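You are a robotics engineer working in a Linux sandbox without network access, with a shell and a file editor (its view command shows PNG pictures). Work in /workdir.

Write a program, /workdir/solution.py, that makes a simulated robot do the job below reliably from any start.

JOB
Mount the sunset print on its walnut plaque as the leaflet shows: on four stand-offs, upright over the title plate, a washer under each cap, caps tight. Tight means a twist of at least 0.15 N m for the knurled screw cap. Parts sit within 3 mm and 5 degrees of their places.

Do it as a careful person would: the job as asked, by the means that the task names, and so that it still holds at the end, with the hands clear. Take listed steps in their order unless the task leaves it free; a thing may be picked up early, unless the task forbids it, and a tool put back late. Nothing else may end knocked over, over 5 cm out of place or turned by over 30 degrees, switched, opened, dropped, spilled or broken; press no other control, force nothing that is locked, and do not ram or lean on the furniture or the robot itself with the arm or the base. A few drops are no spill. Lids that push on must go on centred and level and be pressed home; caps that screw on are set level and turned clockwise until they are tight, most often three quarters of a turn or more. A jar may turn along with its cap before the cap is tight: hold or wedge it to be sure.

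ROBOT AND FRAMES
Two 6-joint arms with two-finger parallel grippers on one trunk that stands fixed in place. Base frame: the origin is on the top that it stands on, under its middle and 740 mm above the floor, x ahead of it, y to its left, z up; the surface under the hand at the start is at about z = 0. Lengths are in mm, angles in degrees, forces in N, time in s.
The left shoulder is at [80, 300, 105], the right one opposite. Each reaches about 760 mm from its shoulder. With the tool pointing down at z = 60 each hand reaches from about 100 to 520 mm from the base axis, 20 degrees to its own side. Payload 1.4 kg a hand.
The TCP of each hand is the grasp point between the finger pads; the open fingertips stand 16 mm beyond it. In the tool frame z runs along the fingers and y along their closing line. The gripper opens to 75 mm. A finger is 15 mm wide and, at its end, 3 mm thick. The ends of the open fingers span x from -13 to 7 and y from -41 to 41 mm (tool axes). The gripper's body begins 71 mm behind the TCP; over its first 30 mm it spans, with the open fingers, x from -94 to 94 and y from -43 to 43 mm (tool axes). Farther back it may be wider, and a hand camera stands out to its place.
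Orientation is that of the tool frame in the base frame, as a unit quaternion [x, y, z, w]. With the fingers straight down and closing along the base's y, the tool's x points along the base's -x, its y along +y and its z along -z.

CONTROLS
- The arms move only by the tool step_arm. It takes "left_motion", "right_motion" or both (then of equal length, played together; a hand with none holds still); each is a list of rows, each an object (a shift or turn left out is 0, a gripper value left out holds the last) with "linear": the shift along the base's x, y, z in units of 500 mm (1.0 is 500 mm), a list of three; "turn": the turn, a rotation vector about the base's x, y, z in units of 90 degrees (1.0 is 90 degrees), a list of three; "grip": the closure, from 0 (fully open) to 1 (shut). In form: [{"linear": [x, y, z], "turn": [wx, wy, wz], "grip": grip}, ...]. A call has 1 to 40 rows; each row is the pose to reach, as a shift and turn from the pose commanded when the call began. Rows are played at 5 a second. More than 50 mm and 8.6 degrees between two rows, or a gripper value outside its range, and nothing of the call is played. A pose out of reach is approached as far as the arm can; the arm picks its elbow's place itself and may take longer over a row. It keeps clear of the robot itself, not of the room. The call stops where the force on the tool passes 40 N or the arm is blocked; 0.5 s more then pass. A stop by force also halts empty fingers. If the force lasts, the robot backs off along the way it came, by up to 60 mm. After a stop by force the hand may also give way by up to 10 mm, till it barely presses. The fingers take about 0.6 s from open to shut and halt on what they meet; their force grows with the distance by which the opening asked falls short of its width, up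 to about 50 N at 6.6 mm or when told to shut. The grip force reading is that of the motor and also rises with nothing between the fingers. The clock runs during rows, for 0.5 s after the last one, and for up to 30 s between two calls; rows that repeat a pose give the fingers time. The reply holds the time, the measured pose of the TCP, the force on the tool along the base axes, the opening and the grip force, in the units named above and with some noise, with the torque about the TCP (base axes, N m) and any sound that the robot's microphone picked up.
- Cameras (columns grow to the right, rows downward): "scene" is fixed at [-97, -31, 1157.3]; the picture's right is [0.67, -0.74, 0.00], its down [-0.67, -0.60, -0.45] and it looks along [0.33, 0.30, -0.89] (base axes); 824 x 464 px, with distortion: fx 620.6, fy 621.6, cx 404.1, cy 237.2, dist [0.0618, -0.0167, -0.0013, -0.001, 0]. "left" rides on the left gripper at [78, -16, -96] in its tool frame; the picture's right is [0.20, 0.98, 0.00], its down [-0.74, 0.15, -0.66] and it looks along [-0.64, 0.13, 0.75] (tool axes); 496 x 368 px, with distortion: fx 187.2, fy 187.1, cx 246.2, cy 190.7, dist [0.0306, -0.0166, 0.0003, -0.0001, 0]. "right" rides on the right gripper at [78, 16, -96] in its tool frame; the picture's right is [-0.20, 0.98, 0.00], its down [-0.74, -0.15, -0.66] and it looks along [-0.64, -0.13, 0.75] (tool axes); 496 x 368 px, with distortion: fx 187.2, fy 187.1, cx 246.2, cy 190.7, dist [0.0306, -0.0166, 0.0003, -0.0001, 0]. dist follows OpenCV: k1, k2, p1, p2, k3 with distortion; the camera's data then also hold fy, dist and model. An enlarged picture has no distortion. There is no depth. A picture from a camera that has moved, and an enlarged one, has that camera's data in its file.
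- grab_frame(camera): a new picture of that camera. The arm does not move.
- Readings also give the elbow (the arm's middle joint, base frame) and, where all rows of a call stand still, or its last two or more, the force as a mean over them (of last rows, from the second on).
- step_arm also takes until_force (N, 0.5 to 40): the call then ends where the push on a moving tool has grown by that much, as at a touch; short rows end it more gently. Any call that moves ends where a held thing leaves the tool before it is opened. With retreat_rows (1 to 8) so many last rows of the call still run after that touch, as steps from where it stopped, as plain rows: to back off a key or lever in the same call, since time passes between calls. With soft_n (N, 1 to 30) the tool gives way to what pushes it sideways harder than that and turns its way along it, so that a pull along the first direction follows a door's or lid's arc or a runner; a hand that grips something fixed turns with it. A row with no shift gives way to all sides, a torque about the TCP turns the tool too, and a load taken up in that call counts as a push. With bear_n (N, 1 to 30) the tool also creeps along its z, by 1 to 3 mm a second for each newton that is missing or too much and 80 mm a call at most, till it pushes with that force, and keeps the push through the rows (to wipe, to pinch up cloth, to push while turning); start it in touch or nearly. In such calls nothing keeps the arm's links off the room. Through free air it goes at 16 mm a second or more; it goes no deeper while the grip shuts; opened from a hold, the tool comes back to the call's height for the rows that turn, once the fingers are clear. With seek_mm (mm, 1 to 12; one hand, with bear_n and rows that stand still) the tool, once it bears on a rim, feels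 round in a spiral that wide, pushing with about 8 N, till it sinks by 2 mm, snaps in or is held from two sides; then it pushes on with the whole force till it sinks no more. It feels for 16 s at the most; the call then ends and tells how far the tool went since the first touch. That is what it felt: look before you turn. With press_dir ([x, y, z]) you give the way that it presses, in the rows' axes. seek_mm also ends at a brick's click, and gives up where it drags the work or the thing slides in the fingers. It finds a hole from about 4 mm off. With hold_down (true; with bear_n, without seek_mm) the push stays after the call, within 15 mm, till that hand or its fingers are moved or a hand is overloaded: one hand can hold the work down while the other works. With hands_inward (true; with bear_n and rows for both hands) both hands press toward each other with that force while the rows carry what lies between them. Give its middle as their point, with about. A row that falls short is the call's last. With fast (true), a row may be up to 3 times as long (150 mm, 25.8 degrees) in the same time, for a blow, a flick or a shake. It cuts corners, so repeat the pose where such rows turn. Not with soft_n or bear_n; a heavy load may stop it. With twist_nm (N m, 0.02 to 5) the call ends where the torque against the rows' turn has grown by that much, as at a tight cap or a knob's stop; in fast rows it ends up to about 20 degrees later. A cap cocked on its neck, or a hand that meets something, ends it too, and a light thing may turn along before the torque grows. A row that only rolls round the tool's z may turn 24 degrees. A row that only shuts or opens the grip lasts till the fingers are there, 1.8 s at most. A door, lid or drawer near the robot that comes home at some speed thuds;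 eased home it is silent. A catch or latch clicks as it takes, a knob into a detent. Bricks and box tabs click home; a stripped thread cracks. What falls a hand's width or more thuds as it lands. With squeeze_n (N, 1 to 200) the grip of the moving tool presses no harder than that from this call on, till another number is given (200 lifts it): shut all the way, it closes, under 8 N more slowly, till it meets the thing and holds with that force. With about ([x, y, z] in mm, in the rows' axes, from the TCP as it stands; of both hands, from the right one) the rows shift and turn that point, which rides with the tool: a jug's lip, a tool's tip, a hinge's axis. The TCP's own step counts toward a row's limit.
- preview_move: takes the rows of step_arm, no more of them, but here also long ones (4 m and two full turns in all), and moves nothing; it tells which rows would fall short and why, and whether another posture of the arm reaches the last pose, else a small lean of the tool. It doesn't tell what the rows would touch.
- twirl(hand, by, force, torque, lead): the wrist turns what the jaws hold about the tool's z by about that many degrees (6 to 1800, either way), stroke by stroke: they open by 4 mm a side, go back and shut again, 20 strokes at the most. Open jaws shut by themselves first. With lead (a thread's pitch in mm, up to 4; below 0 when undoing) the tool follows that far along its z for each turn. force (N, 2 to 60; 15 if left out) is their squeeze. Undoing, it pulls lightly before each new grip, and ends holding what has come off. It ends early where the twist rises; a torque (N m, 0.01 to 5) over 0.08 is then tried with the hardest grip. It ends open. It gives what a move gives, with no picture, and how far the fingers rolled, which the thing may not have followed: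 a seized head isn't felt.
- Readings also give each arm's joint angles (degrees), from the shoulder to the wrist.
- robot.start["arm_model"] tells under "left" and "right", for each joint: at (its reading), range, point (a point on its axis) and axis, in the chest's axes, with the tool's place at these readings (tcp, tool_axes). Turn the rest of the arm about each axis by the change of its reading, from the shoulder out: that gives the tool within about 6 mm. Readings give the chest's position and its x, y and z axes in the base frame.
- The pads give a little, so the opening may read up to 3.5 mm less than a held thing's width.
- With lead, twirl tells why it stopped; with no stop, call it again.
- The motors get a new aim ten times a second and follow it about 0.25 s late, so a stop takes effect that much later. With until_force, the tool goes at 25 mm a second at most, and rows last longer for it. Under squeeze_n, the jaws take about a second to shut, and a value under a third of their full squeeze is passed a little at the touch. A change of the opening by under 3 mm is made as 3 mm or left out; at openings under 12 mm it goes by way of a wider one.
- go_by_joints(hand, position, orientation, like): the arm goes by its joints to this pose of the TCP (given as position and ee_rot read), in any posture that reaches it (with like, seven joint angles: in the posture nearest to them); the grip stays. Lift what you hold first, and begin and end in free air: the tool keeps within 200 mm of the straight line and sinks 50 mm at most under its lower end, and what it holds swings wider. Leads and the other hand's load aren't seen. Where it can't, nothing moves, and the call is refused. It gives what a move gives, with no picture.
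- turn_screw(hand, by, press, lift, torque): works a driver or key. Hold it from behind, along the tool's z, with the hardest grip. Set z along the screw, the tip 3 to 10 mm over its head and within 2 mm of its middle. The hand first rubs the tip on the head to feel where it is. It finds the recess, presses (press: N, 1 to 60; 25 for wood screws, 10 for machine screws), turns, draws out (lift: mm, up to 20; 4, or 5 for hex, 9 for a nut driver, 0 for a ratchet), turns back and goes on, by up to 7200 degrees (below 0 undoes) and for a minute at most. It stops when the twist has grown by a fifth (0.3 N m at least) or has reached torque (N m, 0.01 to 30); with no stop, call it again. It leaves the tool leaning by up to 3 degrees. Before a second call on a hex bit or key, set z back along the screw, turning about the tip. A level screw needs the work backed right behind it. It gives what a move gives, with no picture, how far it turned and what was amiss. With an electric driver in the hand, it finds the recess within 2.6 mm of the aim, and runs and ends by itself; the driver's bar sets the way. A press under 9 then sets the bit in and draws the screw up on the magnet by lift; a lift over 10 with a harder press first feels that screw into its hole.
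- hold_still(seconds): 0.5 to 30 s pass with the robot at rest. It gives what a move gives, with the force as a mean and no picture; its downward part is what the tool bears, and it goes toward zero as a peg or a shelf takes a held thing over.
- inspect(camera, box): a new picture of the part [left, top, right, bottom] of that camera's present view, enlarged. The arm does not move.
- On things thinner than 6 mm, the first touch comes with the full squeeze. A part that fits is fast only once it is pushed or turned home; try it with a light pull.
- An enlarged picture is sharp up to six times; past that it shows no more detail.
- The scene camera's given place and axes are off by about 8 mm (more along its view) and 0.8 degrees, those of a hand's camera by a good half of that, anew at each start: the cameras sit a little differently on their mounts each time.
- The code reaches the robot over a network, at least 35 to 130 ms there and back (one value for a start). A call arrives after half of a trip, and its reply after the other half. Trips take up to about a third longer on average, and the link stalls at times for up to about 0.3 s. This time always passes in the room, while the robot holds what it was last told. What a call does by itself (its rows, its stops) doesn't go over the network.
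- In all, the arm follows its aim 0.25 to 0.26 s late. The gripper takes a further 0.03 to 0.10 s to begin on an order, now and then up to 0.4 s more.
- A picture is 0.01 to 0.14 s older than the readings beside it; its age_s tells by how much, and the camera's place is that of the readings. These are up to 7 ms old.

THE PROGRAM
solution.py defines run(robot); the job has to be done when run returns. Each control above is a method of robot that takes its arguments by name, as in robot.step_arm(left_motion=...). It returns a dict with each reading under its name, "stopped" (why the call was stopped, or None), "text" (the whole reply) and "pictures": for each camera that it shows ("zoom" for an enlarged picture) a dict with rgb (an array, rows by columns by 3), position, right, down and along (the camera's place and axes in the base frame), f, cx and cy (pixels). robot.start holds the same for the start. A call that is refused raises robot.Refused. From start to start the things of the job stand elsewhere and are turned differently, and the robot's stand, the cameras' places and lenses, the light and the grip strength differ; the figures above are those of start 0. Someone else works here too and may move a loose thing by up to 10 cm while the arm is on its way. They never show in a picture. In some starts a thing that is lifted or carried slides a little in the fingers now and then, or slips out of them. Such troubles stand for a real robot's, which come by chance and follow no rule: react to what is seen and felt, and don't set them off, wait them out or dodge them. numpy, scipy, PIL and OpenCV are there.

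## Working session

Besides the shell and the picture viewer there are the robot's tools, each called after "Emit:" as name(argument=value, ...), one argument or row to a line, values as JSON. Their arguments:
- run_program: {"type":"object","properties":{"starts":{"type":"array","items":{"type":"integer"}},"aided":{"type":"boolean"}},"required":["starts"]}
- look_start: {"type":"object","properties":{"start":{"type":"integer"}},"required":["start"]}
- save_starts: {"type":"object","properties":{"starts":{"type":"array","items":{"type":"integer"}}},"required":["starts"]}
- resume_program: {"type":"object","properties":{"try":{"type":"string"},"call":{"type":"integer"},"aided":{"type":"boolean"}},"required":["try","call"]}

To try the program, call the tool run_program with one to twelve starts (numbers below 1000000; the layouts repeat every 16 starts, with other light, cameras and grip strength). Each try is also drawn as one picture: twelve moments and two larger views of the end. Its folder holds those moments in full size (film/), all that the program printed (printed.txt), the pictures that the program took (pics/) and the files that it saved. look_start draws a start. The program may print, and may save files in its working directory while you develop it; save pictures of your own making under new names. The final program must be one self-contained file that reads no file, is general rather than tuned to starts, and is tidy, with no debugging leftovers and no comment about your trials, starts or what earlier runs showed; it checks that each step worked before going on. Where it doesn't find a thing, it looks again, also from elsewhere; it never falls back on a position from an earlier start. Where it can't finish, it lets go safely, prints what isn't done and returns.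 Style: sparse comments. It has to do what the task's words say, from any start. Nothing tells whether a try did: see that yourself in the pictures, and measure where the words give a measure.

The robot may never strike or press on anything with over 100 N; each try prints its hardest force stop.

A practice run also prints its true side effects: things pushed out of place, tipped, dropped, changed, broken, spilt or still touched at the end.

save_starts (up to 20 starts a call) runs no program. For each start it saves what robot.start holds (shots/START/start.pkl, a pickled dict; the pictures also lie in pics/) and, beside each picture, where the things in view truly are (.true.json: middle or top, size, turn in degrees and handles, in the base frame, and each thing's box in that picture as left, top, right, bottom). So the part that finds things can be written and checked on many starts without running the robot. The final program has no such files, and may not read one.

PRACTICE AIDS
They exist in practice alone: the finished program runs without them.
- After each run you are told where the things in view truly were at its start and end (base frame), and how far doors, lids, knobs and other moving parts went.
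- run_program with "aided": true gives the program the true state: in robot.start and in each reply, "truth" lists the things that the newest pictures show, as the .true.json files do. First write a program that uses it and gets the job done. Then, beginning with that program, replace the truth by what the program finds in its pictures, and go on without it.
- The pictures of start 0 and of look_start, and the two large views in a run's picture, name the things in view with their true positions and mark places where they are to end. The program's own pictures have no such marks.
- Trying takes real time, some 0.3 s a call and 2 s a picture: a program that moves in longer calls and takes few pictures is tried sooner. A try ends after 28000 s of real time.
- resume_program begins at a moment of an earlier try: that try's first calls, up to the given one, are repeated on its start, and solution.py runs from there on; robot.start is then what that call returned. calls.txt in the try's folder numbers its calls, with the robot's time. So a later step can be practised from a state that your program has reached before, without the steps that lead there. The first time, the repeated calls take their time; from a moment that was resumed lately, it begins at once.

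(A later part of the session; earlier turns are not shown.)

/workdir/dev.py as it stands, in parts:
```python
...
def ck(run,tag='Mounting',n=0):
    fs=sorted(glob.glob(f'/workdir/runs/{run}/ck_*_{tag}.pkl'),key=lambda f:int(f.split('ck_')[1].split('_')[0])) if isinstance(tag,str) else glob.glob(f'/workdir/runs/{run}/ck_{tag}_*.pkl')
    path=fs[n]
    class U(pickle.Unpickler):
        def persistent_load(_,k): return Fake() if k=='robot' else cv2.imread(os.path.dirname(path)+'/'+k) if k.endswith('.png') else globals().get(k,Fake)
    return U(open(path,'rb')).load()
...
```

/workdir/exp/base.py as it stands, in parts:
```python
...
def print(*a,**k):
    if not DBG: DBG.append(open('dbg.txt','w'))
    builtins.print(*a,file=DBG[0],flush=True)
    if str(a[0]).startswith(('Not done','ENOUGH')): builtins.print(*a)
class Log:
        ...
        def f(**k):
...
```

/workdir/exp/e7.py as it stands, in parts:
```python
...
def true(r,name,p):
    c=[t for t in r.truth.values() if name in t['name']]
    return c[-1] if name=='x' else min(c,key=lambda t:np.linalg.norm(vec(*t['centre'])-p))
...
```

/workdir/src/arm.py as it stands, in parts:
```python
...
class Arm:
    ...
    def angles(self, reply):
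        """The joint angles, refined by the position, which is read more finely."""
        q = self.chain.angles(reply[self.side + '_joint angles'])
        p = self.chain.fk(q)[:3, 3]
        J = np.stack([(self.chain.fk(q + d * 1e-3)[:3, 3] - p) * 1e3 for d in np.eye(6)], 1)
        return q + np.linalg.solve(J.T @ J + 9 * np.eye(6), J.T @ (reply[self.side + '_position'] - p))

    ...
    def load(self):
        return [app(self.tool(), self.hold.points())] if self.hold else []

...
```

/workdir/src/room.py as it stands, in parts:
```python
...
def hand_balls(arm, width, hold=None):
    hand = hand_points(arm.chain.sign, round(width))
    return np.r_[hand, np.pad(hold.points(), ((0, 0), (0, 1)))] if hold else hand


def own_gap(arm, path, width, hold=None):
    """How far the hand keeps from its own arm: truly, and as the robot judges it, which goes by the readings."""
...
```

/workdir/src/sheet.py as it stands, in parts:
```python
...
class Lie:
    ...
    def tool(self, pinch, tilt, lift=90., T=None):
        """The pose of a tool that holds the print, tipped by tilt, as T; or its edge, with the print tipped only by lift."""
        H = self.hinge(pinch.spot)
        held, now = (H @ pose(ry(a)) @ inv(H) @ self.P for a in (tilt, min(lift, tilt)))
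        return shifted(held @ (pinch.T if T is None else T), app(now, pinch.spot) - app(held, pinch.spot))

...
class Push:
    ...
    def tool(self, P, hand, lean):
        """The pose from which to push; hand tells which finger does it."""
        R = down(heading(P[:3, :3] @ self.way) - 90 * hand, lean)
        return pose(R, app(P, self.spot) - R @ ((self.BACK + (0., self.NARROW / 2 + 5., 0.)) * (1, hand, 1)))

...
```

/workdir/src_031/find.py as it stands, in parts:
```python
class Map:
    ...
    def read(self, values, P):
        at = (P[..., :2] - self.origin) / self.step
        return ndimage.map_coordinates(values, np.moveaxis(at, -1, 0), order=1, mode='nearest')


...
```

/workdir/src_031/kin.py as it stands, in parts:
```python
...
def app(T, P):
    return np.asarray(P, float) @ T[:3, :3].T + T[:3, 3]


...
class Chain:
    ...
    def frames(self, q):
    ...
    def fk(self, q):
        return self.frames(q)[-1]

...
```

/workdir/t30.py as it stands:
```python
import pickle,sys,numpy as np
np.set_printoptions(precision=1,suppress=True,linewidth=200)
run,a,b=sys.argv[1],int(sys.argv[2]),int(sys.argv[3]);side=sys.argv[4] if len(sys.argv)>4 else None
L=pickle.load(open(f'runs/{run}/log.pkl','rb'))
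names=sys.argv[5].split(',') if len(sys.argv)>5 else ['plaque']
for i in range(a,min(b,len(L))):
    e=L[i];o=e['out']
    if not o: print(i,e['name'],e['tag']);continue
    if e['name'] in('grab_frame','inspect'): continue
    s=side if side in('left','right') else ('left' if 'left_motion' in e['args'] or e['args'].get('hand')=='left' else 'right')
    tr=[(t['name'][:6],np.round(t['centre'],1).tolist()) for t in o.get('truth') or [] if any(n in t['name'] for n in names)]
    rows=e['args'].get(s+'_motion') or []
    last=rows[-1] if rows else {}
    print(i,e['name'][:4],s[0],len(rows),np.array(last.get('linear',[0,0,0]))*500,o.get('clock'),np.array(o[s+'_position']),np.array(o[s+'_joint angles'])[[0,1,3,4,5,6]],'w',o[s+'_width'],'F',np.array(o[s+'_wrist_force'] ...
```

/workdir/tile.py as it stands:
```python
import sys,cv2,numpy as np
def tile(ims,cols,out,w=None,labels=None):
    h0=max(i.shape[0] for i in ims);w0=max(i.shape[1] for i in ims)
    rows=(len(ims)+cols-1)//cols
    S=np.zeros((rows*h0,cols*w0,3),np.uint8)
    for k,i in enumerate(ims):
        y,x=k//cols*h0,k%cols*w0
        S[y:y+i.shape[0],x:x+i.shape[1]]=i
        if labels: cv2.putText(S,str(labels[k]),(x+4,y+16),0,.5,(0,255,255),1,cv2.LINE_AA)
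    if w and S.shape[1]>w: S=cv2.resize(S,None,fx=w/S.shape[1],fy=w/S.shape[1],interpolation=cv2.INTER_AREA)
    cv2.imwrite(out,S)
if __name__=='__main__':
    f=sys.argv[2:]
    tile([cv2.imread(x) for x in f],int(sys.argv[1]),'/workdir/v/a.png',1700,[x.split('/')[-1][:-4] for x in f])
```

```bash
cd /workdir && python3 t30.py 032_start164 300 345 left washer | cut -c1-330; python3 - <<'E'
import pickle
L=pickle.load(open('/workdir/runs/032_start164/log.pkl','rb'))
for i in (321,322):
    print(L[i]['args']); print(L[i]['out'].get('text','')[:900])
E
```

```text
300 step l 0 [0 0 0] 434.9 [270.6 440.  196.1] [-25.1  -9.6  97.2  79.5  89.8 -59.5] w 0.0 F [-0.4 -0.1 -0.3] [('nylon ', [261.0, -81.0, 42.0]), ('nylon ', [168.0, -64.0, 42.0]), ('nylon ', [198.0, 105.0, 42.0]), ('nylon ', [265.0, -368.0, 19.0])]
301 step l 0 [0 0 0] 436.7 [270.7 440.  196.1] [-25.1  -9.6  97.2  79.5  89.8 -59.5] w 0.0 F [-0.1  0.3 -0.7] [('nylon ', [261.0, -81.0, 42.0]), ('nylon ', [168.0, -64.0, 42.0]), ('nylon ', [198.0, 105.0, 42.0]), ('nylon ', [265.0, -368.0, 62.0])]
302 step l 0 [0 0 0] 441.3 [270.7 440.1 196.1] [-25.1  -9.6  97.2  79.5  89.8 -59.5] w 0.0 F [-1.2  0.5 -0.4] [('nylon ', [261.0, -81.0, 42.0]), ('nylon ', [168.0, -64.0, 42.0]), ('nylon ', [198.0, 105.0, 42.0]), ('nylon ', [362.0, -5.0, 50.0])]
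303 step l 0 [0 0 0] 442.9 [270.7 440.1 196.1] [-25.1  -9.6  97.2  79.5  89.8 -59.5] w 0.0 F [-0.5 -0.5 -0.5] [('nylon ', [261.0, -81.0, 42.0]), ('nylon ', [168.0, -64.0, 42.0]), ('nylon ', [198.0, 105.0, 42.0]), ('nylon ', [362.0, -6.0, 19.0])]
304 step l 0 [0 0 0] 444.3 [270.7 440.1 196.1] [-25.1  -9.6  97.2  79.5  89.8 -59.5] w 0.0 F [-0.6 -0.8  0.1] [('nylon ', [261.0, -81.0, 42.0]), ('nylon ', [168.0, -64.0, 42.0]), ('nylon ', [198.0, 105.0, 42.0]), ('nylon ', [363.0, -6.0, 8.0])]
305 step l 0 [0 0 0] 445.5 [270.7 440.1 196.2] [-25.1  -9.6  97.2  79.5  89.8 -59.5] w 0.0 F [ 0.2 -0.2 -0.2] [('nylon ', [261.0, -81.0, 42.0]), ('nylon ', [168.0, -64.0, 42.0]), ('nylon ', [198.0, 105.0, 42.0]), ('nylon ', [364.0, -5.0, 8.0])]
306 step l 0 [0 0 0] 446.7 [270.7 440.1 196.2] [-25.1  -9.6  97.2  79.5  89.8 -59.5] w 0.0 F [-0.7  0.3 -0.4] [('nylon ', [261.0, -81.0, 42.0]), ('nylon ', [168.0, -64.0, 42.0]), ('nylon ', [198.0, 105.0, 42.0]), ('nylon ', [362.0, -7.0, 4.0])]
307 step l 0 [0 0 0] 447.8 [270.7 440.1 196.2] [-25.1  -9.6  97.2  79.5  89.8 -59.5] w 0.0 F [-0.2 -0.4  1. ] [('nylon ', [261.0, -81.0, 42.0]), ('nylon ', [168.0, -64.0, 42.0]), ('nylon ', [198.0, 105.0, 42.0]), ('nylon ', [364.0, -4.0, 7.0])]
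308 step l 0 [0 0 0] 449.0 [270.7 440.1 196.2] [-25.1  -9.6  97.2  79.5  89.8 -59.5] w 0.0 F [-0.8  0.9 -0.4] [('nylon ', [261.0, -81.0, 42.0]), ('nylon ', [168.0, -64.0, 42.0]), ('nylon ', [198.0, 105.0, 42.0]), ('nylon ', [365.0, -4.0, 10.0])]
309 step l 0 [0 0 0] 450.2 [270.7 440.1 196.2] [-25.1  -9.6  97.2  79.5  89.8 -59.5] w 0.0 F [-0.6  0.   0.4] [('nylon ', [261.0, -81.0, 42.0]), ('nylon ', [168.0, -64.0, 42.0]), ('nylon ', [198.0, 105.0, 42.0]), ('nylon ', [361.0, -8.0, 6.0])]
310 step l 0 [0 0 0] 451.6 [270.7 440.1 196.2] [-25.1  -9.6  97.2  79.5  89.8 -59.5] w 0.0 F [-1.1  0.5 -0.3] [('nylon ', [261.0, -81.0, 42.0]), ('nylon ', [168.0, -64.0, 42.0]), ('nylon ', [198.0, 105.0, 42.0]), ('nylon ', [361.0, -7.0, 2.0])]
311 step l 0 [0 0 0] 453.6 [270.8 440.1 196.2] [-25.1  -9.6  97.2  79.5  89.8 -59.5] w 0.0 F [-0.3  0.6  0.3] [('nylon ', [261.0, -81.0, 42.0]), ('nylon ', [168.0, -64.0, 42.0]), ('nylon ', [198.0, 105.0, 42.0]), ('nylon ', [361.0, -7.0, 2.0])]
312 step l 0 [0 0 0] 459.9 [270.8 440.1 196.2] [-25.1  -9.6  97.2  79.5  89.8 -59.5] w 0.0 F [-0.5 -0.1  0. ] [('nylon ', [261.0, -81.0, 42.0]), ('nylon ', [168.0, -64.0, 42.0]), ('nylon ', [198.0, 105.0, 42.0]), ('nylon ', [361.0, -7.0, 2.0])]
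313 step l 17 [  86.1 -441.4 -140.8] 463.9 [359.    0.4  61.6] [ 46.4  50.4  47.2  84.3  90.3 -11.7] w 40.0 F [-4.2  5.1 -2. ] [('nylon ', [261.0, -81.0, 42.0]), ('nylon ', [168.0, -64.0, 42.0]), ('nylon ', [198.0, 105.0, 42.0]), ('nylon ', [361.0, -7.0, 2.0])]
316 step l 6 [ 1.5 -5.5 29.5] 466.4 [361.3  -1.3  67.6] [ 47.3  49.7  47.1  84.7  89.7 -24.5] w 40.0 F [ 1.3 -0.2 -2.6] [('nylon ', [261.0, -81.0, 42.0]), ('nylon ', [168.0, -64.0, 42.0]), ('nylon ', [198.0, 105.0, 42.0]), ('nylon ', [361.0, -7.0, 2.0])]
319 step l 5 [ -0.4   0.6 -31.4] 468.6 [360.5  -0.5  43.9] [ 47.7  48.   55.3  78.   89.6 -29.1] w 40.0 F [ 5.2 -4.2  1. ] [('nylon ', [261.0, -81.0, 42.0]), ('nylon ', [168.0, -64.0, 42.0]), ('nylon ', [198.0, 105.0, 42.0]), ('nylon ', [361.0, -7.0, 2.0])]
320 step l 5 [ -3.2   4.  -48. ] 470.2 [359.4   0.1  19.3] [ 47.8  48.5  60.1  73.2  89.6 -29.4] w 40.0 F [0.1 0.5 0.8] [('nylon ', [261.0, -81.0, 42.0]), ('nylon ', [168.0, -64.0, 42.0]), ('nylon ', [198.0, 105.0, 42.0]), ('nylon ', [361.0, -7.0, 2.0])]
321 step l 3 [ 2.1 -2.3  7.8] 471.4 [360.5  -0.9  20.4] [ 47.8  48.7  59.5  73.4  89.6 -29.5] w 40.0 F [-4.6  5.4 -1.2] [('nylon ', [261.0, -81.0, 42.0]), ('nylon ', [168.0, -64.0, 42.0]), ('nylon ', [198.0, 105.0, 42.0]), ('nylon ', [361.0, -7.0, 2.0])]
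322 step l 6 [0. 0. 0.] 472.5 [362.   -1.9  28.6] [ 47.8  47.9  58.9  73.9  89.8 -29.5] w 0.0 F [ 0.7 -0.6  1.5] [('nylon ', [261.0, -81.0, 42.0]), ('nylon ', [168.0, -64.0, 42.0]), ('nylon ', [198.0, 105.0, 42.0]), ('nylon ', [362.0, -4.0, 2.0])]
323 step l 6 [ 1.3 -0.1 29.9] 474.3 [362.1  -1.   56.6] [ 47.7  48.9  50.9  81.7  89.8 -29.5] w 0.0 F [-4.3  4.9 -1.8] [('nylon ', [261.0, -81.0, 42.0]), ('nylon ', [168.0, -64.0, 42.0]), ('nylon ', [198.0, 105.0, 42.0]), ('nylon ', [362.0, -4.0, 2.0])]
324 step l 11 [-3.3 -2.2 16.9] 477.3 [360.    0.6  57.5] [ 50.5  41.1  64.2  77.1  89.7 -71.6] w 40.0 F [ 3.2 -3.7  0. ] [('nylon ', [261.0, -81.0, 42.0]), ('nylon ', [168.0, -64.0, 42.0]), ('nylon ', [198.0, 105.0, 42.0]), ('nylon ', [362.0, -4.0, 2.0])]
327 step l 6 [  4.3   5.8 -17.2] 479.7 [361.1   1.7  55.9] [ 50.   43.1  61.2  78.2  89.8 -63.2] w 40.0 F [-3.2  4.7 -1.3] [('nylon ', [261.0, -81.0, 42.0]), ('nylon ', [168.0, -64.0, 42.0]), ('nylon ', [198.0, 105.0, 42.0]), ('nylon ', [362.0, -4.0, 2.0])]
330 step l 4 [ 1.7  0.4 -5.7] 481.7 [361.8   3.6  35.3] [ 49.8  42.8  66.4  73.2  89.7 -64.5] w 40.0 F [ 3.6 -5.  -0.1] [('nylon ', [261.0, -81.0, 42.0]), ('nylon ', [168.0, -64.0, 42.0]), ('nylon ', [198.0, 105.0, 42.0]), ('nylon ', [362.0, -4.0, 2.0])]
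331 step l 3 [ 2.  -2.4  8.2] 482.9 [362.4   3.3  38. ] [ 49.7  42.5  66.3  73.3  89.7 -64.6] w 40.0 F [ 1.1 -2.8 -0.9] [('nylon ', [261.0, -81.0, 42.0]), ('nylon ', [168.0, -64.0, 42.0]), ('nylon ', [198.0, 105.0, 42.0]), ('nylon ', [362.0, -4.0, 2.0])]
332 step l 3 [ 0.4 -0.4  1.1] 484.1 [362.4   3.4  38.4] [ 49.7  42.4  66.3  73.3  89.7 -64.6] w 40.0 F [ 0.  -0.3 -1.2] [('nylon ', [261.0, -81.0, 42.0]), ('nylon ', [168.0, -64.0, 42.0]), ('nylon ', [198.0, 105.0, 42.0]), ('nylon ', [362.0, -4.0, 2.0])]
333 step l 3 [ 0.4 -0.5  1.1] 485.5 [362.8   2.7  39.4] [ 49.7  42.4  66.1  73.4  89.7 -64.6] w 40.0 F [-0.8  0.9 -1.9] [('nylon ', [261.0, -81.0, 42.0]), ('nylon ', [168.0, -64.0, 42.0]), ('nylon ', [198.0, 105.0, 42.0]), ('nylon ', [362.0, -4.0, 2.0])]
334 step l 5 [ -5.9   7.  -57.1] 487.1 [360.8   5.8  17.5] [ 49.7  43.4  69.5  70.1  89.8 -64.8] w 39.8 F [ 0.2 -2.4  8.4] [('nylon ', [261.0, -81.0, 42.0]), ('nylon ', [168.0, -64.0, 42.0]), ('nylon ', [198.0, 105.0, 42.0]), ('nylon ', [362.0, -4.0, 2.0])]
335 step l 3 [ 3.4 -4.  24.9] 488.2 [360.9   5.4  18.5] [ 49.7  43.1  69.8  69.8  89.7 -64.8] w 39.8 F [ 2.4 -4.7  1.9] [('nylon ', [261.0, -81.0, 42.0]), ('nylon ', [168.0, -64.0, 42.0]), ('nylon ', [198.0, 105.0, 42.0]), ('nylon ', [362.0, -4.0, 2.0])]
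336 step l 3 [ 1.  -1.2 -0.1] 489.4 [361.    5.4  18.4] [ 49.7  42.8  70.4  69.3  89.7 -64.8] w 39.8 F [ 2.5 -5.1  2.1] [('nylon ', [261.0, -81.0, 42.0]), ('nylon ', [168.0, -64.0, 42.0]), ('nylon ', [198.0, 105.0, 42.0]), ('nylon ', [362.0, -4.0, 2.0])]
337 step l 3 [  2.8  -3.3 -18. ] 490.6 [360.6   5.3  17.3] [ 49.7  43.   70.3  69.3  89.7 -64.8] w 39.8 F [-3.9  3.2  3.3] [('nylon ', [261.0, -81.0, 42.0]), ('nylon ', [168.0, -64.0, 42.0]), ('nylon ', [198.0, 105.0, 42.0]), ('nylon ', [362.0, -4.0, 2.0])]
338 step l 3 [ 1.2 -1.4  1. ] 491.8 [360.6   5.2  17.3] [ 49.7  43.1  70.1  69.5  89.7 -64.8] w 39.8 F [-5.5  5.2  2.7] [('nylon ', [261.0, -81.0, 42.0]), ('nylon ', [168.0, -64.0, 42.0]), ('nylon ', [198.0, 105.0, 42.0]), ('nylon ', [362.0, -4.0, 2.0])]
339 step l 3 [ 1.2 -1.4  0.6] 493.0 [360.8   5.1  17.7] [ 49.7  43.5  69.3  70.2  89.7 -64.7] w 39.7 F [-4.   4.3  1.7] [('nylon ', [261.0, -81.0, 42.0]), ('nylon ', [168.0, -64.0, 42.0]), ('nylon ', [198.0, 105.0, 42.0]), ('nylon ', [362.0, -4.0, 2.0])]
340 step l 6 [0. 0. 0.] 495.2 [364.7   1.5  17.1] [ 49.7  43.5  69.3  68.9  89.8 -64.8] w 18.9 F [-2.3  2.2  3.3] [('nylon ', [261.0, -81.0, 42.0]), ('nylon ', [168.0, -64.0, 42.0]), ('nylon ', [198.0, 105.0, 42.0]), ('nylon ', [363.0, -5.0, 2.0])]
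341 step l 6 [-6.5  6.9 43.3] 497.0 [365.3   1.8  54.4] [ 49.6  43.5  60.9  78.   89.9 -64.9] w 18.9 F [-3.7  4.6 -1.1] [('nylon ', [261.0, -81.0, 42.0]), ('nylon ', [168.0, -64.0, 42.0]), ('nylon ', [198.0, 105.0, 42.0]), ('nylon ', [363.0, -6.0, 38.0])]
342 step l 8 [-74.4  92.1  35.3] 499.3 [290.2  94.4  82.6] [ 49.3  13.9  98.8  69.8  89.8 -68.6] w 18.9 F [ 2.7 -3.   0.8] [('nylon ', [261.0, -81.0, 42.0]), ('nylon ', [168.0, -64.0, 42.0]), ('nylon ', [198.0, 105.0, 42.0]), ('nylon ', [288.0, 88.0, 67.0])]
{'left_motion': [{'linear': [0.004156299530397973, -0.004622677542178678, 0.015604561760355637], 'turn': [-0.004523633654276655, -0.004067248096241125, -1.7439219788757464e-18]}, {'linear': [0.004156299530397973, -0.004622677542178678, 0.015604561760355637], 'turn': [-0.004523633654276655, -0.004067248096241125, -1.7439219788757464e-18]}, {'linear': [0.004156299530397973, -0.004622677542178678, 0.015604561760355637], 'turn': [-0.004523633654276655, -0.004067248096241125, -1.7439219788757464e-18]}]}
clock: 471.4
left_position: [360.5, -0.9, 20.4]
left_ee_rot: [0.624, 0.781, -0.002, -0.015]
left_wrist_force: [-4.6, 5.4, -1.2]
left_mean force: [-3.95, 4.68, -0.47]
left_ft_torque: [-0.02, -0.05, 0.04]
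left_width: 40.0
left_grip_force: 0.2
left_joint angles: [47.8, 48.7, 0.0, 59.5, 73.4, 89.6, -29.5]
left_elbow: [207.1, 137.9, 278.9]
right_position: [84.1, -547.6, 194.2]
right_ee_rot: [0.128, 0.986, -0.1, 0.039]
right_wrist_force: [1.6, -3.0, 1.8]
right_mean force: [1.71, -2.08, 2.1]
right_ft_torque: [0.05, 0.02, -0.05]
right_width: 40.2
right_grip_force: 0.1
right_joint angles: [-75.4, -10.3, 0.0, 98.3, 79.6, 90.2, -60.6]
right_elbow: [52.9, -274.0, 364.9]
left joints allow a turn about the tool's z of: [90.0, -150.0]
chest position: [0.1, 0.0, 105.0]
chest axes: [[1.0, 0.0, 0.0], [0.0, 1.0, 0.0], [0.0, 0.0, 1.0]]
{'left_motion': [{'linear': [0.0, 0.0, 0.0], 'turn': [0.0, 0.0, 0.0], 'grip': 1.0}, {'linear': [0.0, 0.0, 0.0], 'turn': [0.0, 0.0, 0.0], 'grip': 1.0}, {'linear': [0.0, 0.0, 0.0], 'turn': [0.0, 0.0, 0.0], 'grip': 1.0}, {'linear': [0.0, 0.0, 0.0], 'turn': [0.0, 0.0, 0.0], 'grip': 1.0}, {'linear': [0.0, 0.0, 0.0], 'turn': [0.0, 0.0, 0.0], 'grip': 1.0}, {'linear': [0.0, 0.0, 0.0], 'turn': [0.0, 0.0, 0.0], 'grip': 1.0}], 'squeeze_n': 45}
clock: 472.5
left_position: [362.0, -1.9, 28.6]
left_ee_rot: [0.625, 0.781, 0.0, -0.007]
left_wrist_force: [0.7, -0.6, 1.5]
left_mean force: [-4.22, 3.64, 0.65]
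left_ft_torque: [0.04, 0.01, -0.02]
left_width: 0.0
left_grip_force: 29.6
left_joint angles: [47.8, 47.9, 0.0, 58.9, 73.9, 89.8, -29.5]
left_elbow: [205.1, 139.9, 282.0]
right_position: [84.5, -547.5, 194.0]
right_ee_rot: [0.128, 0.986, -0.1, 0.039]
right_wrist_force: [0.7, -0.5, 0.4]
right_mean force: [1.33, -2.02, 2.27]
right_ft_torque: [-0.02, -0.02, 0.03]
right_width: 40.2
right_grip_force: 0.1
right_joint angles: [-75.4, -10.3, 0.0, 98.3, 79.7, 90.1, -60.5]
right_elbow: [52.9, -274.0, 364.9]
left joints allow a turn about the tool's z of: [90.0, -150.0]
chest position: [0.1, 0.0, 105.0]
chest axes: [[1.0, 0.0, 0.0], [0.0, 1.0, 0.0], [0.0, 0.0, 1.0]]
stops so far: 1, the hardest at 69 N
stopped in row 1 (left hand): the force
```

```bash
cd /workdir && for f in runs/02[89]_*/dbg.txt runs/03[12]_*/dbg.txt; do awk -v f=$f '/^pick washer/{z=$0; gsub(/[\[\]]/," ",z); split(z,a," "); if (a[6]<12) {on=1; line=f" "a[3]" "a[4]" "a[5]" "a[6]} else on=0} on&&/^  shut|SETBACK/{print line, substr($0,1,90); on=0}' $f; done; grep -l "passed its limit" runs/02[3-9]_*/dbg.txt runs/03*/dbg.txt | head -20; grep -h "passed its limit" runs/029*/dbg.txt runs/03*/dbg.txt | grep SETBACK | cut -c1-250
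```

```text
runs/028_start92/dbg.txt left 381.03 598.87 1.5   shut 19.6 [ 1.01  0.82 -0.85  0.1  -0.03  0.17] [-0.5 -2.   3.5]
runs/029_start97/dbg.txt left 151.62 135.64 1.5   shut 19.5 [-0.6  -0.5  -0.35 -0.   -0.25 -0.08] [-0.3 -1.   5. ]
runs/029_start98/dbg.txt left 105.84 107.5 1.5   shut 18.5 [-0.38  0.43 -0.48  0.2   0.01 -0.18] [ 1.4 -0.6  2.5]
runs/029_start99/dbg.txt left 378.14 141.3 1.5 SETBACK a part cannot be grasped ['step', 'pick']
runs/029_start99/dbg.txt right 186.15 156.08 1.5   shut 19.2 [-0.13 -1.06  0.75  0.02 -0.04 -0.21] [ 2.5  4.6 -0.3]
runs/029_start99/dbg.txt left 121.05 106.96 1.5   shut 18.8 [-1.06  1.85  0.69  0.31  0.3   0.18] [1.  3.6 8.8]
runs/029_start99/dbg.txt left 379.62 142.02 1.03   shut 18.4 [-1.55  0.72 -0.31  0.17  0.42 -0.07] [ 4.  -1.9 -0.3]
runs/031_start111/dbg.txt left 170.3 -100.71 1.5   shut 19.3 [ 0.58 -0.82  1.1  -0.41  0.29  0.27] [ 1.1 -0.6  6. ]
runs/031_start114/dbg.txt left 122.04 -35.28 1.5   shut 18.4 [ 0.14 -0.14  1.77 -0.17  0.1  -0.38] [0.2 0.1 5.4]
runs/031_start127/dbg.txt left 170.55 -101.34 1.5   shut 19.5 [-0.67 -0.66  0.57 -0.07  0.02 -0.38] [ 0.1 -0.9  4.1]
runs/031_start129/dbg.txt left 270.79 76.03 11.62   shut 19.4 [-0.82 -0.24 -0.49  0.12  0.18 -0.05] [-0.7 -0.8  4. ]
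runs/031_start143/dbg.txt left 121.25 106.88 1.5   shut 18.5 [-0.36 -0.48  1.04 -0.04  0.1  -0.1 ] [ 0.6 -1.4  5.5]
runs/031_start143/dbg.txt left 169.56 -100.13 1.5   shut 19.0 [-0.35 -1.47  1.58 -0.34  0.25 -0.03] [ 0.2 -1.4  6.7]
runs/031_start145/dbg.txt left 149.92 120.5 1.5   shut 18.4 [-0.44 -0.59  0.5  -0.05 -0.1  -0.33] [-0.6 -0.8  4.1]
runs/031_start145/dbg.txt left 121.72 43.32 1.5   shut 19.1 [-0.09  1.63 -0.33  0.25  0.25 -0.03] [0.9 0.2 3.9]
runs/032_start159/dbg.txt left 170.18 -100.49 1.5   shut 19.8 [-0.03 -1.34  1.19 -0.31  0.2   0.  ] [ 1.3 -1.4  4.4]
runs/032_start159/dbg.txt left 170.91 -100.14 1.5   shut 18.6 [ 0.63  0.3   1.33 -0.42  0.5   0.37] [ 0.8 -1.8  5.6]
runs/032_start162/dbg.txt left 89.78 107.62 1.5   shut 18.4 [ 0.18  0.52 -0.96  0.07  0.17  0.04] [-0.8  0.4  4.6]
runs/032_start164/dbg.txt left 358.41 -5.49 1.5 SETBACK stopped in row 1 (left hand): the force on the tool passed its limit at 69 N (the 
runs/032_start164/dbg.txt left 359.19 -7.06 0.92   shut 18.9 [ 0.27 -1.06 -0.93  0.22 -0.11 -0.22] [-2.3  2.2  3.3]
runs/032_start173/dbg.txt left 153.67 -99.54 1.5   shut 18.4 [ 0.18 -2.31  0.61 -0.48  0.    0.  ] [-0.4  1.2  2.6]
runs/032_start175/dbg.txt left 169.71 -100.8 1.5   shut 19.1 [-0.45  0.06  1.31  0.04  0.05 -0.18] [-1.4  2.4 -0.1]
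runs/032_start175/dbg.txt left 170.07 -100.57 1.5   shut 19.6 [-0.2  -0.93  1.2  -0.3   0.37 -0.29] [ 0.6 -3.4  6.4]
runs/032_start178/dbg.txt left 106.17 107.32 1.5   shut 18.6 [-0.72  0.05  0.68 -0.03  0.07 -0.07] [-0.8  0.7  3.9]
runs/032_start191/dbg.txt left 170.56 -100.45 1.5   shut 18.4 [ 0.09 -0.7   0.86 -0.25  0.31  0.08] [0.2 0.5 4.1]
runs/032_start191/dbg.txt left 169.69 -100.4 1.5   shut 19.6 [ 1.26 -0.38  1.   -0.22  0.09  0.09] [ 1.1 -0.1  5.8]
runs/025_start47/dbg.txt
runs/032_start164/dbg.txt
SETBACK stopped in row 1 (left hand): the force on the tool passed its limit at 69 N (the readings are from after the stop); the commanded pose is now the measured one ['step', 'pick', 'grip', 'play']
```

```bash
cd /workdir && python3 t30.py 032_start175 188 214 right print | cut -c1-230; python3 - <<'E'
exec(open('dev.py').read())
L=pickle.load(open('runs/032_start175/log.pkl','rb'))
S,st=ck('032_start175');a=S.right
for i in (194,195,196,198,200,206):
    o=L[i]['out']
    if 'right_position' not in o: continue
    q=a.angles(o);F=a.chain.frames(q);print(i,q.round(),[f[:3,3].round().tolist() for f in F[1:]], 'left',o['left_position'],o['left_joint angles'])
print(L[196]['out']['text'][-500:])
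E
```

```text
188 step r 40 [246.5 724.2 -50.4] 292.6 [333.1 182.1 151.7] [ 64.3  18.7 114.4 -23.1  87.6 -93.8] w 23.5 F [0.7 0.  2.1] [('sunset', [245.0, 374.0, 41.0]), ('print ', [245.0, 374.0, 20.0])]
189 step r 11 [-128.    58.   -46.5] 295.5 [206.2 243.9 107.7] [ 78.7  28.4 119.6 -43.8  87.6 -97.5] w 23.5 F [ 0.3 -0.4  2.4] [('sunset', [245.0, 374.0, 41.0]), ('print ', [245.0, 374.0, 20.0])]
190 step r 7 [0. 0. 0.] 297.8 [206.1 243.6 107. ] [ 78.7  28.4 119.8 -44.   87.6 -97.8] w 0.0 F [0.6 0.4 1.4] [('sunset', [245.0, 374.0, 41.0]), ('print ', [245.0, 374.0, 20.0])]
191 step r 3 [0. 0. 0.] 299.2 [206.  243.5 106.7] [ 78.7  28.4 119.8 -44.   87.7 -97.8] w 22.1 F [ 0.1 -0.4  2. ] [('sunset', [245.0, 374.0, 41.0]), ('print ', [245.0, 374.0, 20.0])]
194 step r 7 [ -1.7  -0.8 -45.6] 301.6 [204.9 244.2  61.2] [ 78.8  36.2 121.  -53.   87.6 -97. ] w 22.1 F [0.1 0.6 2.3] [('sunset', [245.0, 374.0, 41.0]), ('print ', [245.0, 374.0, 20.0])]
195 step r 3 [  6.4  -5.  -12.1] 302.9 [206.9 243.5  60.5] [ 78.5  36.2 121.1 -52.8  87.4 -97.9] w 21.9 F [-0.4 -0.1  1.1] [('sunset', [245.0, 374.0, 41.0]), ('print ', [245.0, 374.0, 20.0])]
196 step r 5 [-8.4 39.1 10.5] 303.8 [206.9 255.1  61.5] [ 78.8  37.6 118.  -51.3  87.5 -97.9] w 22.1 F [-0.7 -3.   0.7] [('sunset', [245.0, 374.0, 41.0]), ('print ', [245.0, 374.0, 20.0])]
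197 go_b r 0 [0 0 0] 304.7 [207.6 254.9  62.1] [ 78.7  37.6 118.  -51.3  87.5 -98. ] w 22.1 F [ 0.3 -0.2 -0.6] [('sunset', [245.0, 374.0, 41.0]), ('print ', [245.0, 374.0, 20.0])]
198 step r 3 [ -7.2  20.8 -13.3] 305.6 [207.2 260.   66.8] [ 78.9  37.9 116.8 -51.2  87.6 -97.8] w 22.1 F [-1.1 -4.1  0.9] [('sunset', [245.0, 374.0, 41.0]), ('print ', [245.0, 374.0, 20.0])]
199 go_b r 0 [0 0 0] 306.4 [207.8 259.7  67.1] [ 78.8  37.8 116.8 -51.2  87.5 -97.8] w 22.1 F [-0.4 -0.8 -0.1] [('sunset', [245.0, 374.0, 41.0]), ('print ', [245.0, 374.0, 20.0])]
200 step r 3 [-10.6  18.6 -25.8] 307.3 [207.1 261.3  68.8] [ 78.9  37.9 116.5 -51.1  87.6 -97.7] w 22.1 F [ 0.2 -4.3  1.2] [('sunset', [245.0, 374.0, 41.0]), ('print ', [245.0, 374.0, 20.0])]
201 go_b r 0 [0 0 0] 308.1 [207.7 261.7  69.8] [ 78.9  37.9 116.4 -51.2  87.5 -97.8] w 22.1 F [-0.2  1.4 -0.2] [('sunset', [245.0, 374.0, 41.0]), ('print ', [245.0, 374.0, 20.0])]
202 step r 3 [-13.8  17.7 -27.9] 309.0 [207.3 262.   69.4] [ 78.9  38.  116.3 -51.1  87.6 -97.7] w 22.1 F [ 0.4 -5.   0.9] [('sunset', [245.0, 374.0, 41.0]), ('print ', [245.0, 374.0, 20.0])]
203 go_b r 0 [0 0 0] 309.9 [207.9 261.8  70. ] [ 78.9  37.9 116.3 -51.2  87.5 -97.8] w 22.1 F [-0.1 -0.4  0.3] [('sunset', [245.0, 374.0, 41.0]), ('print ', [245.0, 374.0, 20.0])]
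204 step r 3 [-14.6  17.  -28.8] 310.8 [207.2 262.1  69.6] [ 78.9  37.9 116.3 -51.1  87.6 -97.7] w 22.1 F [ 0.  -3.5  0.9] [('sunset', [245.0, 374.0, 41.0]), ('print ', [245.0, 374.0, 20.0])]
205 go_b r 0 [0 0 0] 311.7 [207.7 261.6  70. ] [ 78.9  37.9 116.3 -51.2  87.5 -97.8] w 22.1 F [-0.1 -1.1  0.3] [('sunset', [245.0, 374.0, 41.0]), ('print ', [245.0, 374.0, 20.0])]
206 step r 3 [-14.5  17.  -29. ] 312.6 [206.8 262.4  69.6] [ 79.   38.  116.3 -51.1  87.6 -97.7] w 22.1 F [-0.6 -3.7  0.8] [('sunset', [245.0, 374.0, 41.0]), ('print ', [245.0, 374.0, 20.0])]
207 go_b r 0 [0 0 0] 313.4 [207.3 262.1  70.1] [ 78.9  37.9 116.3 -51.2  87.5 -97.8] w 22.1 F [-0.2 -0.4 -0.9] [('sunset', [245.0, 374.0, 41.0]), ('print ', [245.0, 374.0, 20.0])]
208 step r 3 [0. 0. 0.] 314.6 [207.4 262.1  70.1] [ 78.9  37.9 116.3 -51.2  87.5 -97.8] w 22.1 F [ 0.4  0.5 -0.3] [('sunset', [245.0, 374.0, 41.0]), ('print ', [245.0, 374.0, 20.0])]
209 step r 5 [  4.3 -21.2  10.6] 316.3 [207.9 244.1  64.9] [ 78.5  35.9 121.  -53.2  87.6 -97.3] w 22.1 F [ 0.6  2.9 -2.4] [('sunset', [245.0, 374.0, 41.0]), ('print ', [245.0, 374.0, 20.0])]
210 step r 5 [-9.2  7.5 48.7] 317.9 [205.6 245.3 110.3] [ 78.7  28.4 119.6 -44.5  87.5 -97.2] w 22.1 F [ 0.3  0.4 -2.8] [('sunset', [245.0, 374.0, 41.0]), ('print ', [245.0, 374.0, 20.0])]
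211 step r 40 [  65.  -817.7   52. ] 326.9 [ 274.2 -570.1  172.4] [-45.   -3.6 101.   57.   89.7 -67.2] w 22.1 F [ 0.3 -0.5 -2.8] [('sunset', [245.0, 374.0, 41.0])]
212 step r 9 [-184.3   23.1   21.8] 329.3 [  87.4 -548.2  194.8] [-74.8  -9.9  97.7  79.9  90.2 -59.6] w 22.1 F [ 0.6  0.3 -2.2] [('sunset', [245.0, 374.0, 41.0]), ('print ', [245.0, 374.0, 20.0])]
213 step r 0 [0 0 0] 332.6 [  87.3 -548.3  195.2] [-74.8  -9.9  97.7  79.9  90.2 -59.6] w 22.1 F [ 0.2 -0.2 -0.9] [('sunset', [245.0, 374.0, 41.0]), ('print ', [245.0, 374.0, 20.0])]
194 [ 79.  36. 121. -53.   2. -97.] [[64.0, -280.0, 105.0], [94.0, -127.0, 318.0], [123.0, 20.0, 115.0], [137.0, 90.0, 97.0], [137.0, 90.0, 97.0], [205.0, 244.0, 61.0]] left [86.3, 547.4, 193.1] [-75.1, -9.8, 0.0, 98.0, 79.9, 90.0, -59.8]
195 [ 79.  36. 121. -53.   3. -98.] [[64.0, -280.0, 105.0], [95.0, -128.0, 318.0], [125.0, 19.0, 115.0], [139.0, 90.0, 97.0], [139.0, 90.0, 97.0], [207.0, 243.0, 60.0]] left [86.0, 547.3, 193.0] [-75.1, -9.8, 0.0, 98.0, 80.0, 90.0, -59.8]
196 [ 79.  38. 118. -51.   3. -98.] [[64.0, -280.0, 105.0], [95.0, -122.0, 314.0], [125.0, 31.0, 116.0], [139.0, 101.0, 97.0], [139.0, 101.0, 97.0], [207.0, 255.0, 62.0]] left [86.0, 547.3, 192.9] [-75.1, -9.8, 0.0, 98.0, 80.0, 90.0, -59.8]
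198 [ 79.  38. 117. -51.   2. -98.] [[64.0, -280.0, 105.0], [95.0, -121.0, 313.0], [126.0, 35.0, 117.0], [140.0, 105.0, 100.0], [140.0, 105.0, 100.0], [207.0, 260.0, 67.0]] left [85.9, 547.2, 192.9] [-75.1, -9.8, 0.0, 98.0, 80.0, 90.0, -59.8]
200 [ 79.  38. 116. -51.   2. -98.] [[64.0, -280.0, 105.0], [95.0, -121.0, 313.0], [126.0, 36.0, 118.0], [140.0, 107.0, 101.0], [140.0, 107.0, 101.0], [207.0, 261.0, 69.0]] left [85.8, 547.1, 192.8] [-75.2, -9.8, 0.0, 98.1, 80.0, 90.0, -59.8]
206 [ 79.  38. 116. -51.   2. -98.] [[64.0, -280.0, 105.0], [95.0, -121.0, 313.0], [126.0, 37.0, 119.0], [139.0, 107.0, 102.0], [139.0, 107.0, 102.0], [207.0, 262.0, 70.0]] left [85.7, 546.9, 192.7] [-75.2, -9.9, 0.0, 98.1, 80.0, 90.0, -59.8]
ce: [-0.7, -3.0, 0.7]
right_ft_torque: [0.05, -0.06, 0.02]
right_width: 22.1
right_grip_force: 0.1
right_joint angles: [78.8, 37.6, 0.0, 118.0, -51.3, 87.5, -97.9]
right_elbow: [95.0, -122.1, 314.0]
right hand out of reach, approached as far as the arm can: row 1 (row 1: the arm would meet the robot's body; short by 5.0 mm and 0.0 degrees)
right joints allow a turn about the tool's z of: [0.0, 0.0]
chest position: [-0.1, 0.0, 104.9]
chest axes: [[1.0, 0.0, 0.0], [0.0, 1.0, 0.0], [0.0, 0.0, 1.0]]
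```

```bash
cd /workdir && cat > t40.py <<'E'
exec(open('dev.py').read())
for run,calls in (('032_start175',(195,196,198,200,206)),('032_start159',(191,192,194,196,202)),('032_start191',(199,200,202,204,210))):
    L=pickle.load(open(f'runs/{run}/log.pkl','rb'))
    S,st=ck(run);a=S.right;print(run,'shift',S.belief.x[a.at][:9])
    for i in calls:
        o=L[i]['out']
        if 'right_position' not in o: continue
        q=a.angles(o);H=hand_balls(a,22.)
        raw=app(a.chain.fk(q),H[:,:3]);true=app(a.tool(q),H[:,:3])
        d0=np.linalg.norm(raw[:,:2]-S.left.chain.base[:2],axis=1)-H[:,3];d1=np.linalg.norm(true[:,:2]-S.left.chain.base[:2],axis=1)-H[:,3]
        F=a.chain.frames(q)
        print(i,'raw',d0.min().round(1),H[d0.argmin()],raw[d0.argmin()].round(),'true',d1.min().round(1),'own',own_gap(a,[q],22.).round(1),'wrist to trunk',[round(np.linalg.norm(f[:2,3])) for f in F[2:5]],'out' in o['text'] and 'reach' in o['text'])
E
python3 t40.py; grep -h "meet the robot" runs/029*/dbg.txt runs/031*/dbg.txt | wc -l;  grep -l "meet the robot" runs/029*/dbg.txt runs/031*/dbg.txt
```

```text
032_start175 shift [12.21 -4.05 -3.89  0.09  0.5  -0.79  3.16  0.35  1.77]
195 raw 100.7 [-86. -33. -51.   0.] [112. 214.  94.] true 109.1 own [125.2] wrist to trunk [159, 126, 165] False
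196 raw 91.2 [-86. -33. -51.   0.] [112. 225.  95.] true 100.2 own [125.2] wrist to trunk [155, 129, 172] True
198 raw 87.7 [-86. -33. -51.   0.] [112. 229. 100.] true 96.9 own [125.1] wrist to trunk [154, 130, 175] True
200 raw 86.8 [-86. -33. -51.   0.] [112. 231. 102.] true 96.0 own [125.1] wrist to trunk [154, 131, 176] True
206 raw 85.8 [-86. -33. -51.   0.] [112. 231. 103.] true 95.1 own [125.1] wrist to trunk [154, 131, 176] True
032_start159 shift [10.05 -5.05  1.41 -0.02  0.74  0.08  2.13  0.39  2.04]
191 raw 98.7 [-86. -33. -51.   0.] [114. 217.  95.] true 109.6 own [125.3] wrist to trunk [157, 128, 168] False
192 raw 88.1 [-86. -33. -51.   0.] [111. 228.  96.] true 99.3 own [124.7] wrist to trunk [153, 129, 173] True
194 raw 86.4 [-86. -33. -51.   0.] [112. 231. 100.] true 97.6 own [124.7] wrist to trunk [153, 130, 175] True
196 raw 85.0 [-86. -33. -51.   0.] [112. 233. 103.] true 96.2 own [124.7] wrist to trunk [153, 131, 176] True
202 raw 84.7 [-86. -33. -51.   0.] [112. 233. 104.] true 95.9 own [124.7] wrist to trunk [153, 131, 177] True
032_start191 shift [ 8.48 -1.89  1.17 -0.28  0.61  0.16  2.03  0.35  1.79]
199 raw 96.6 [-86. -33. -51.   0.] [112. 218. 102.] true 106.0 own [124.9] wrist to trunk [167, 128, 168] False
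200 raw 84.2 [-86. -33. -51.   0.] [110. 232. 102.] true 94.1 own [124.4] wrist to trunk [160, 130, 175] True
202 raw 83.5 [-86. -33. -51.   0.] [110. 233. 104.] true 93.5 own [124.4] wrist to trunk [160, 131, 176] True
204 raw 82.9 [-86. -33. -51.   0.] [110. 234. 105.] true 92.9 own [124.3] wrist to trunk [160, 131, 176] True
210 raw 82.3 [-86. -33. -51.   0.] [110. 235. 106.] true 92.3 own [124.3] wrist to trunk [160, 131, 176] True
0
```

```bash
cd /workdir && grep -n -B75 -A12 "does not go on" runs/032_start162/dbg.txt | grep -v "plaque (" | cut -c1-200; ls runs/032_start173/ck_*.pkl | sed 's/.*ck_//' | sort -n | tr '\n' ' '
```

```text
385-    miss [ 0.9   0.07 -1.31]
386-  dip 1.2 [-0.81  0.13  1.31] [-0.63  2.48 -0.8   0.28  1.06 -1.12] [-2.4 -2.4  2.8]
388-    held 0.91 0.91 [-2.1  -0.15 11.93] -13.9
389-    miss [ 1.18 -0.32  1.51]
391-    held 0.94 0.94 [-1.88  0.13 11.63] -14.1
392-    miss [ 0.28 -0.1   3.23]
394-    held 0.91 0.91 [-2.13 -0.12 11.95] -13.8
395-    miss [-0.52 -0.34  2.  ]
397-    held 0.89 0.89 [-1.75 -0.03 11.6 ] -14.2
398-    miss [ 0.38 -0.35 -1.21]
399-  dip 1.6 [-0.3   0.53  1.21] [-0.55  2.17 -0.45  0.16  1.18 -0.09] [-1.7 -2.9  2.5]
401-    held 0.89 0.89 [-1.75  0.01 11.56] -14.2
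402-    miss [ 0.49 -0.36 -1.26]
403-  dip 1.3 [-0.4   0.56  1.26] [-0.54  2.64 -0.43  0.11  1.19 -0.08] [-1.6 -4.2  4. ]
405-    held 0.89 0.89 [-1.78 -0.02 11.69] -14.1
406-    miss [ 1.07 -1.82  3.18]
408-    held 0.87 0.87 [-1.84  0.01 11.77] -14.0
409-    miss [-1.28 -0.21  1.82]
411-    held 0.91 0.91 [-1.46 -0.09 11.59] -14.1
412-    miss [ 0.23 -0.25 -1.38]
413-  dip 1.7 [-0.14  0.46  1.38] [-0.55  2.09 -0.48  0.17  1.06 -0.99] [-1.8 -2.8  3.2]
415-    held 0.88 0.88 [-1.58 -0.03 11.72] -14.3
416-    miss [ 0.31 -0.31 -1.54]
417-  dip 1.4 [-0.21  0.54  1.54] [-0.54  2.43 -0.36  0.    1.06 -0.99] [-2.2 -3.9  3.2]
419-    held 0.89 0.89 [-1.64 -0.01 11.83] -14.0
420-    miss [ 3.23 -0.26  2.78]
422-    held 0.91 0.91 [-1.65  0.   11.87] -14.0
423-    miss [1.07 1.52 1.89]
425-    held 0.91 0.91 [-1.65 -0.04 11.88] -14.0
426-    miss [1.3  1.37 1.66]
427-  dip -1.5 [-1.4  -1.61 -1.66] [-0.58  2.67 -0.42  0.35  1.19 -1.12] [-2.8 -3.2  4.9]
429-    held 0.89 0.89 [-1.63  0.01 11.87] -14.0
430-    miss [1.77 0.9  1.67]
431-  dip -1.4 [-1.88 -1.14 -1.67] [-0.62  3.76 -0.25  0.17  1.66 -1.12] [-3.1 -3.1  7.6]
433-    held 0.89 0.89 [-1.63  0.06 11.83] -14.0
434-    miss [-2.11  0.03  6.01]
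436-    held 0.89 0.89 [-1.58  0.   11.79] -14.1
437-    miss [-0.8   0.77  6.2 ]
439-    held 0.87 0.87 [-1.56  0.11 11.57] -14.2
440-    miss [-0.79  0.71  1.65]
441-  dip -1.4 [ 0.69 -0.95 -1.65] [-0.56  2.49 -0.76 -0.34  1.05 -0.85] [-1.1 -3.5  3. ]
443-    held 0.92 0.92 [-1.39  0.03 11.4 ] -14.1
444-    miss [-0.04  0.36  1.79]
445-  dip -1.5 [-0.07 -0.62 -1.79] [-0.64  3.73  0.01 -1.08  1.35 -0.86] [-3.1 -3.3  7.6]
447-    held 0.87 0.87 [-1.49 -0.08 11.58] -14.0
448-    miss [ 1.58 -0.71  5.14]
450-    held 0.87 0.87 [-1.53 -0.08 11.63] -14.0
451-    miss [ 1.43 -1.99  6.3 ]
453-    held 0.90 0.90 [-1.35  0.03 11.29] -14.3
454-    miss [ 1.67 -2.07  2.18]
455-  dip -1.6 [-1.8   1.75 -2.18] [-0.61  2.88 -0.42  0.06  1.05 -0.17] [-2.7 -3.1  3.5]
457-    held 0.88 0.88 [-1.37  0.03 11.27] -14.4
458-    miss [ 2.21 -2.13  2.18]
459-  dip -2.0 [-2.35  1.82 -2.18] [-0.9   4.33  0.8  -1.1   1.75 -0.36] [-4.5 -2.1 11.7]
460:SETBACK the cap does not go on the stud ['step', 'step', 'seat']
461-seat 2 150 -14.4
463-    held 0.90 0.90 [-1.69  0.35 11.97] -14.2
464-    miss [-9.74  6.12 20.32]
465-  washer 71 0.9432602
467-    held 0.89 0.89 [-1.65 -0.03 11.79] -14.5
468-    miss [ 0.09 -0.72  6.17]
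470-    held 0.96 0.96 [-1.66  0.11 11.79] -14.5
471-    miss [ 0.05 -0.61 -1.81]
472-  dip 1.5 [0.09 0.82 1.81] [-0.6   2.04 -1.53  0.52  0.85  0.17] [-1.5 -2.5  0. ]
0_Survey.pkl 16_Survey.pkl 42_Survey.pkl 43_Hardware.pkl 50_Hardware.pkl 71_Hardware.pkl 72_Hardware.pkl 85_Hardware.pkl 120_Hardware.pkl 121_Hardware.pkl 133_Hardware.pkl 155_Hardware.pkl 156_Hardware.pkl 180_Hardware.pkl 206_Hardware.pkl 207_Hardware.pkl 210_Hardware.pkl 217_Hardware.pkl 220_Mounting.pkl 241_Mounting.pkl 253_Mounting.pkl 278_Mounting.pkl 298_Hardware.pkl 298_Mounting.pkl 320_Hardware.pkl 356_Hardware.pkl 357_Hardware.pkl 367_Hardware.pkl 405_Hardware.pkl 411_Hardware.pkl 425_Hardware.pkl 486_Hardware.pkl 492_Hardware.pkl 504_Hardware.pkl 510_Hardware.pkl 523_Hardware.pkl 543_Hardware.pkl 544_Hardware.pkl 552_Hardware.pkl 557_Hardware.pkl 560_Caps.pkl 577_Caps.pkl 590_Caps.pkl 654_Caps.pkl 670_Caps.pkl 747_Caps.pkl 857_Caps.pkl 874_Caps.pkl 926_Caps.pkl 1029_Caps.pkl 1041_Caps.pkl 1051_Caps.pkl 1066_Caps.pkl 1087_Caps.pkl 
```

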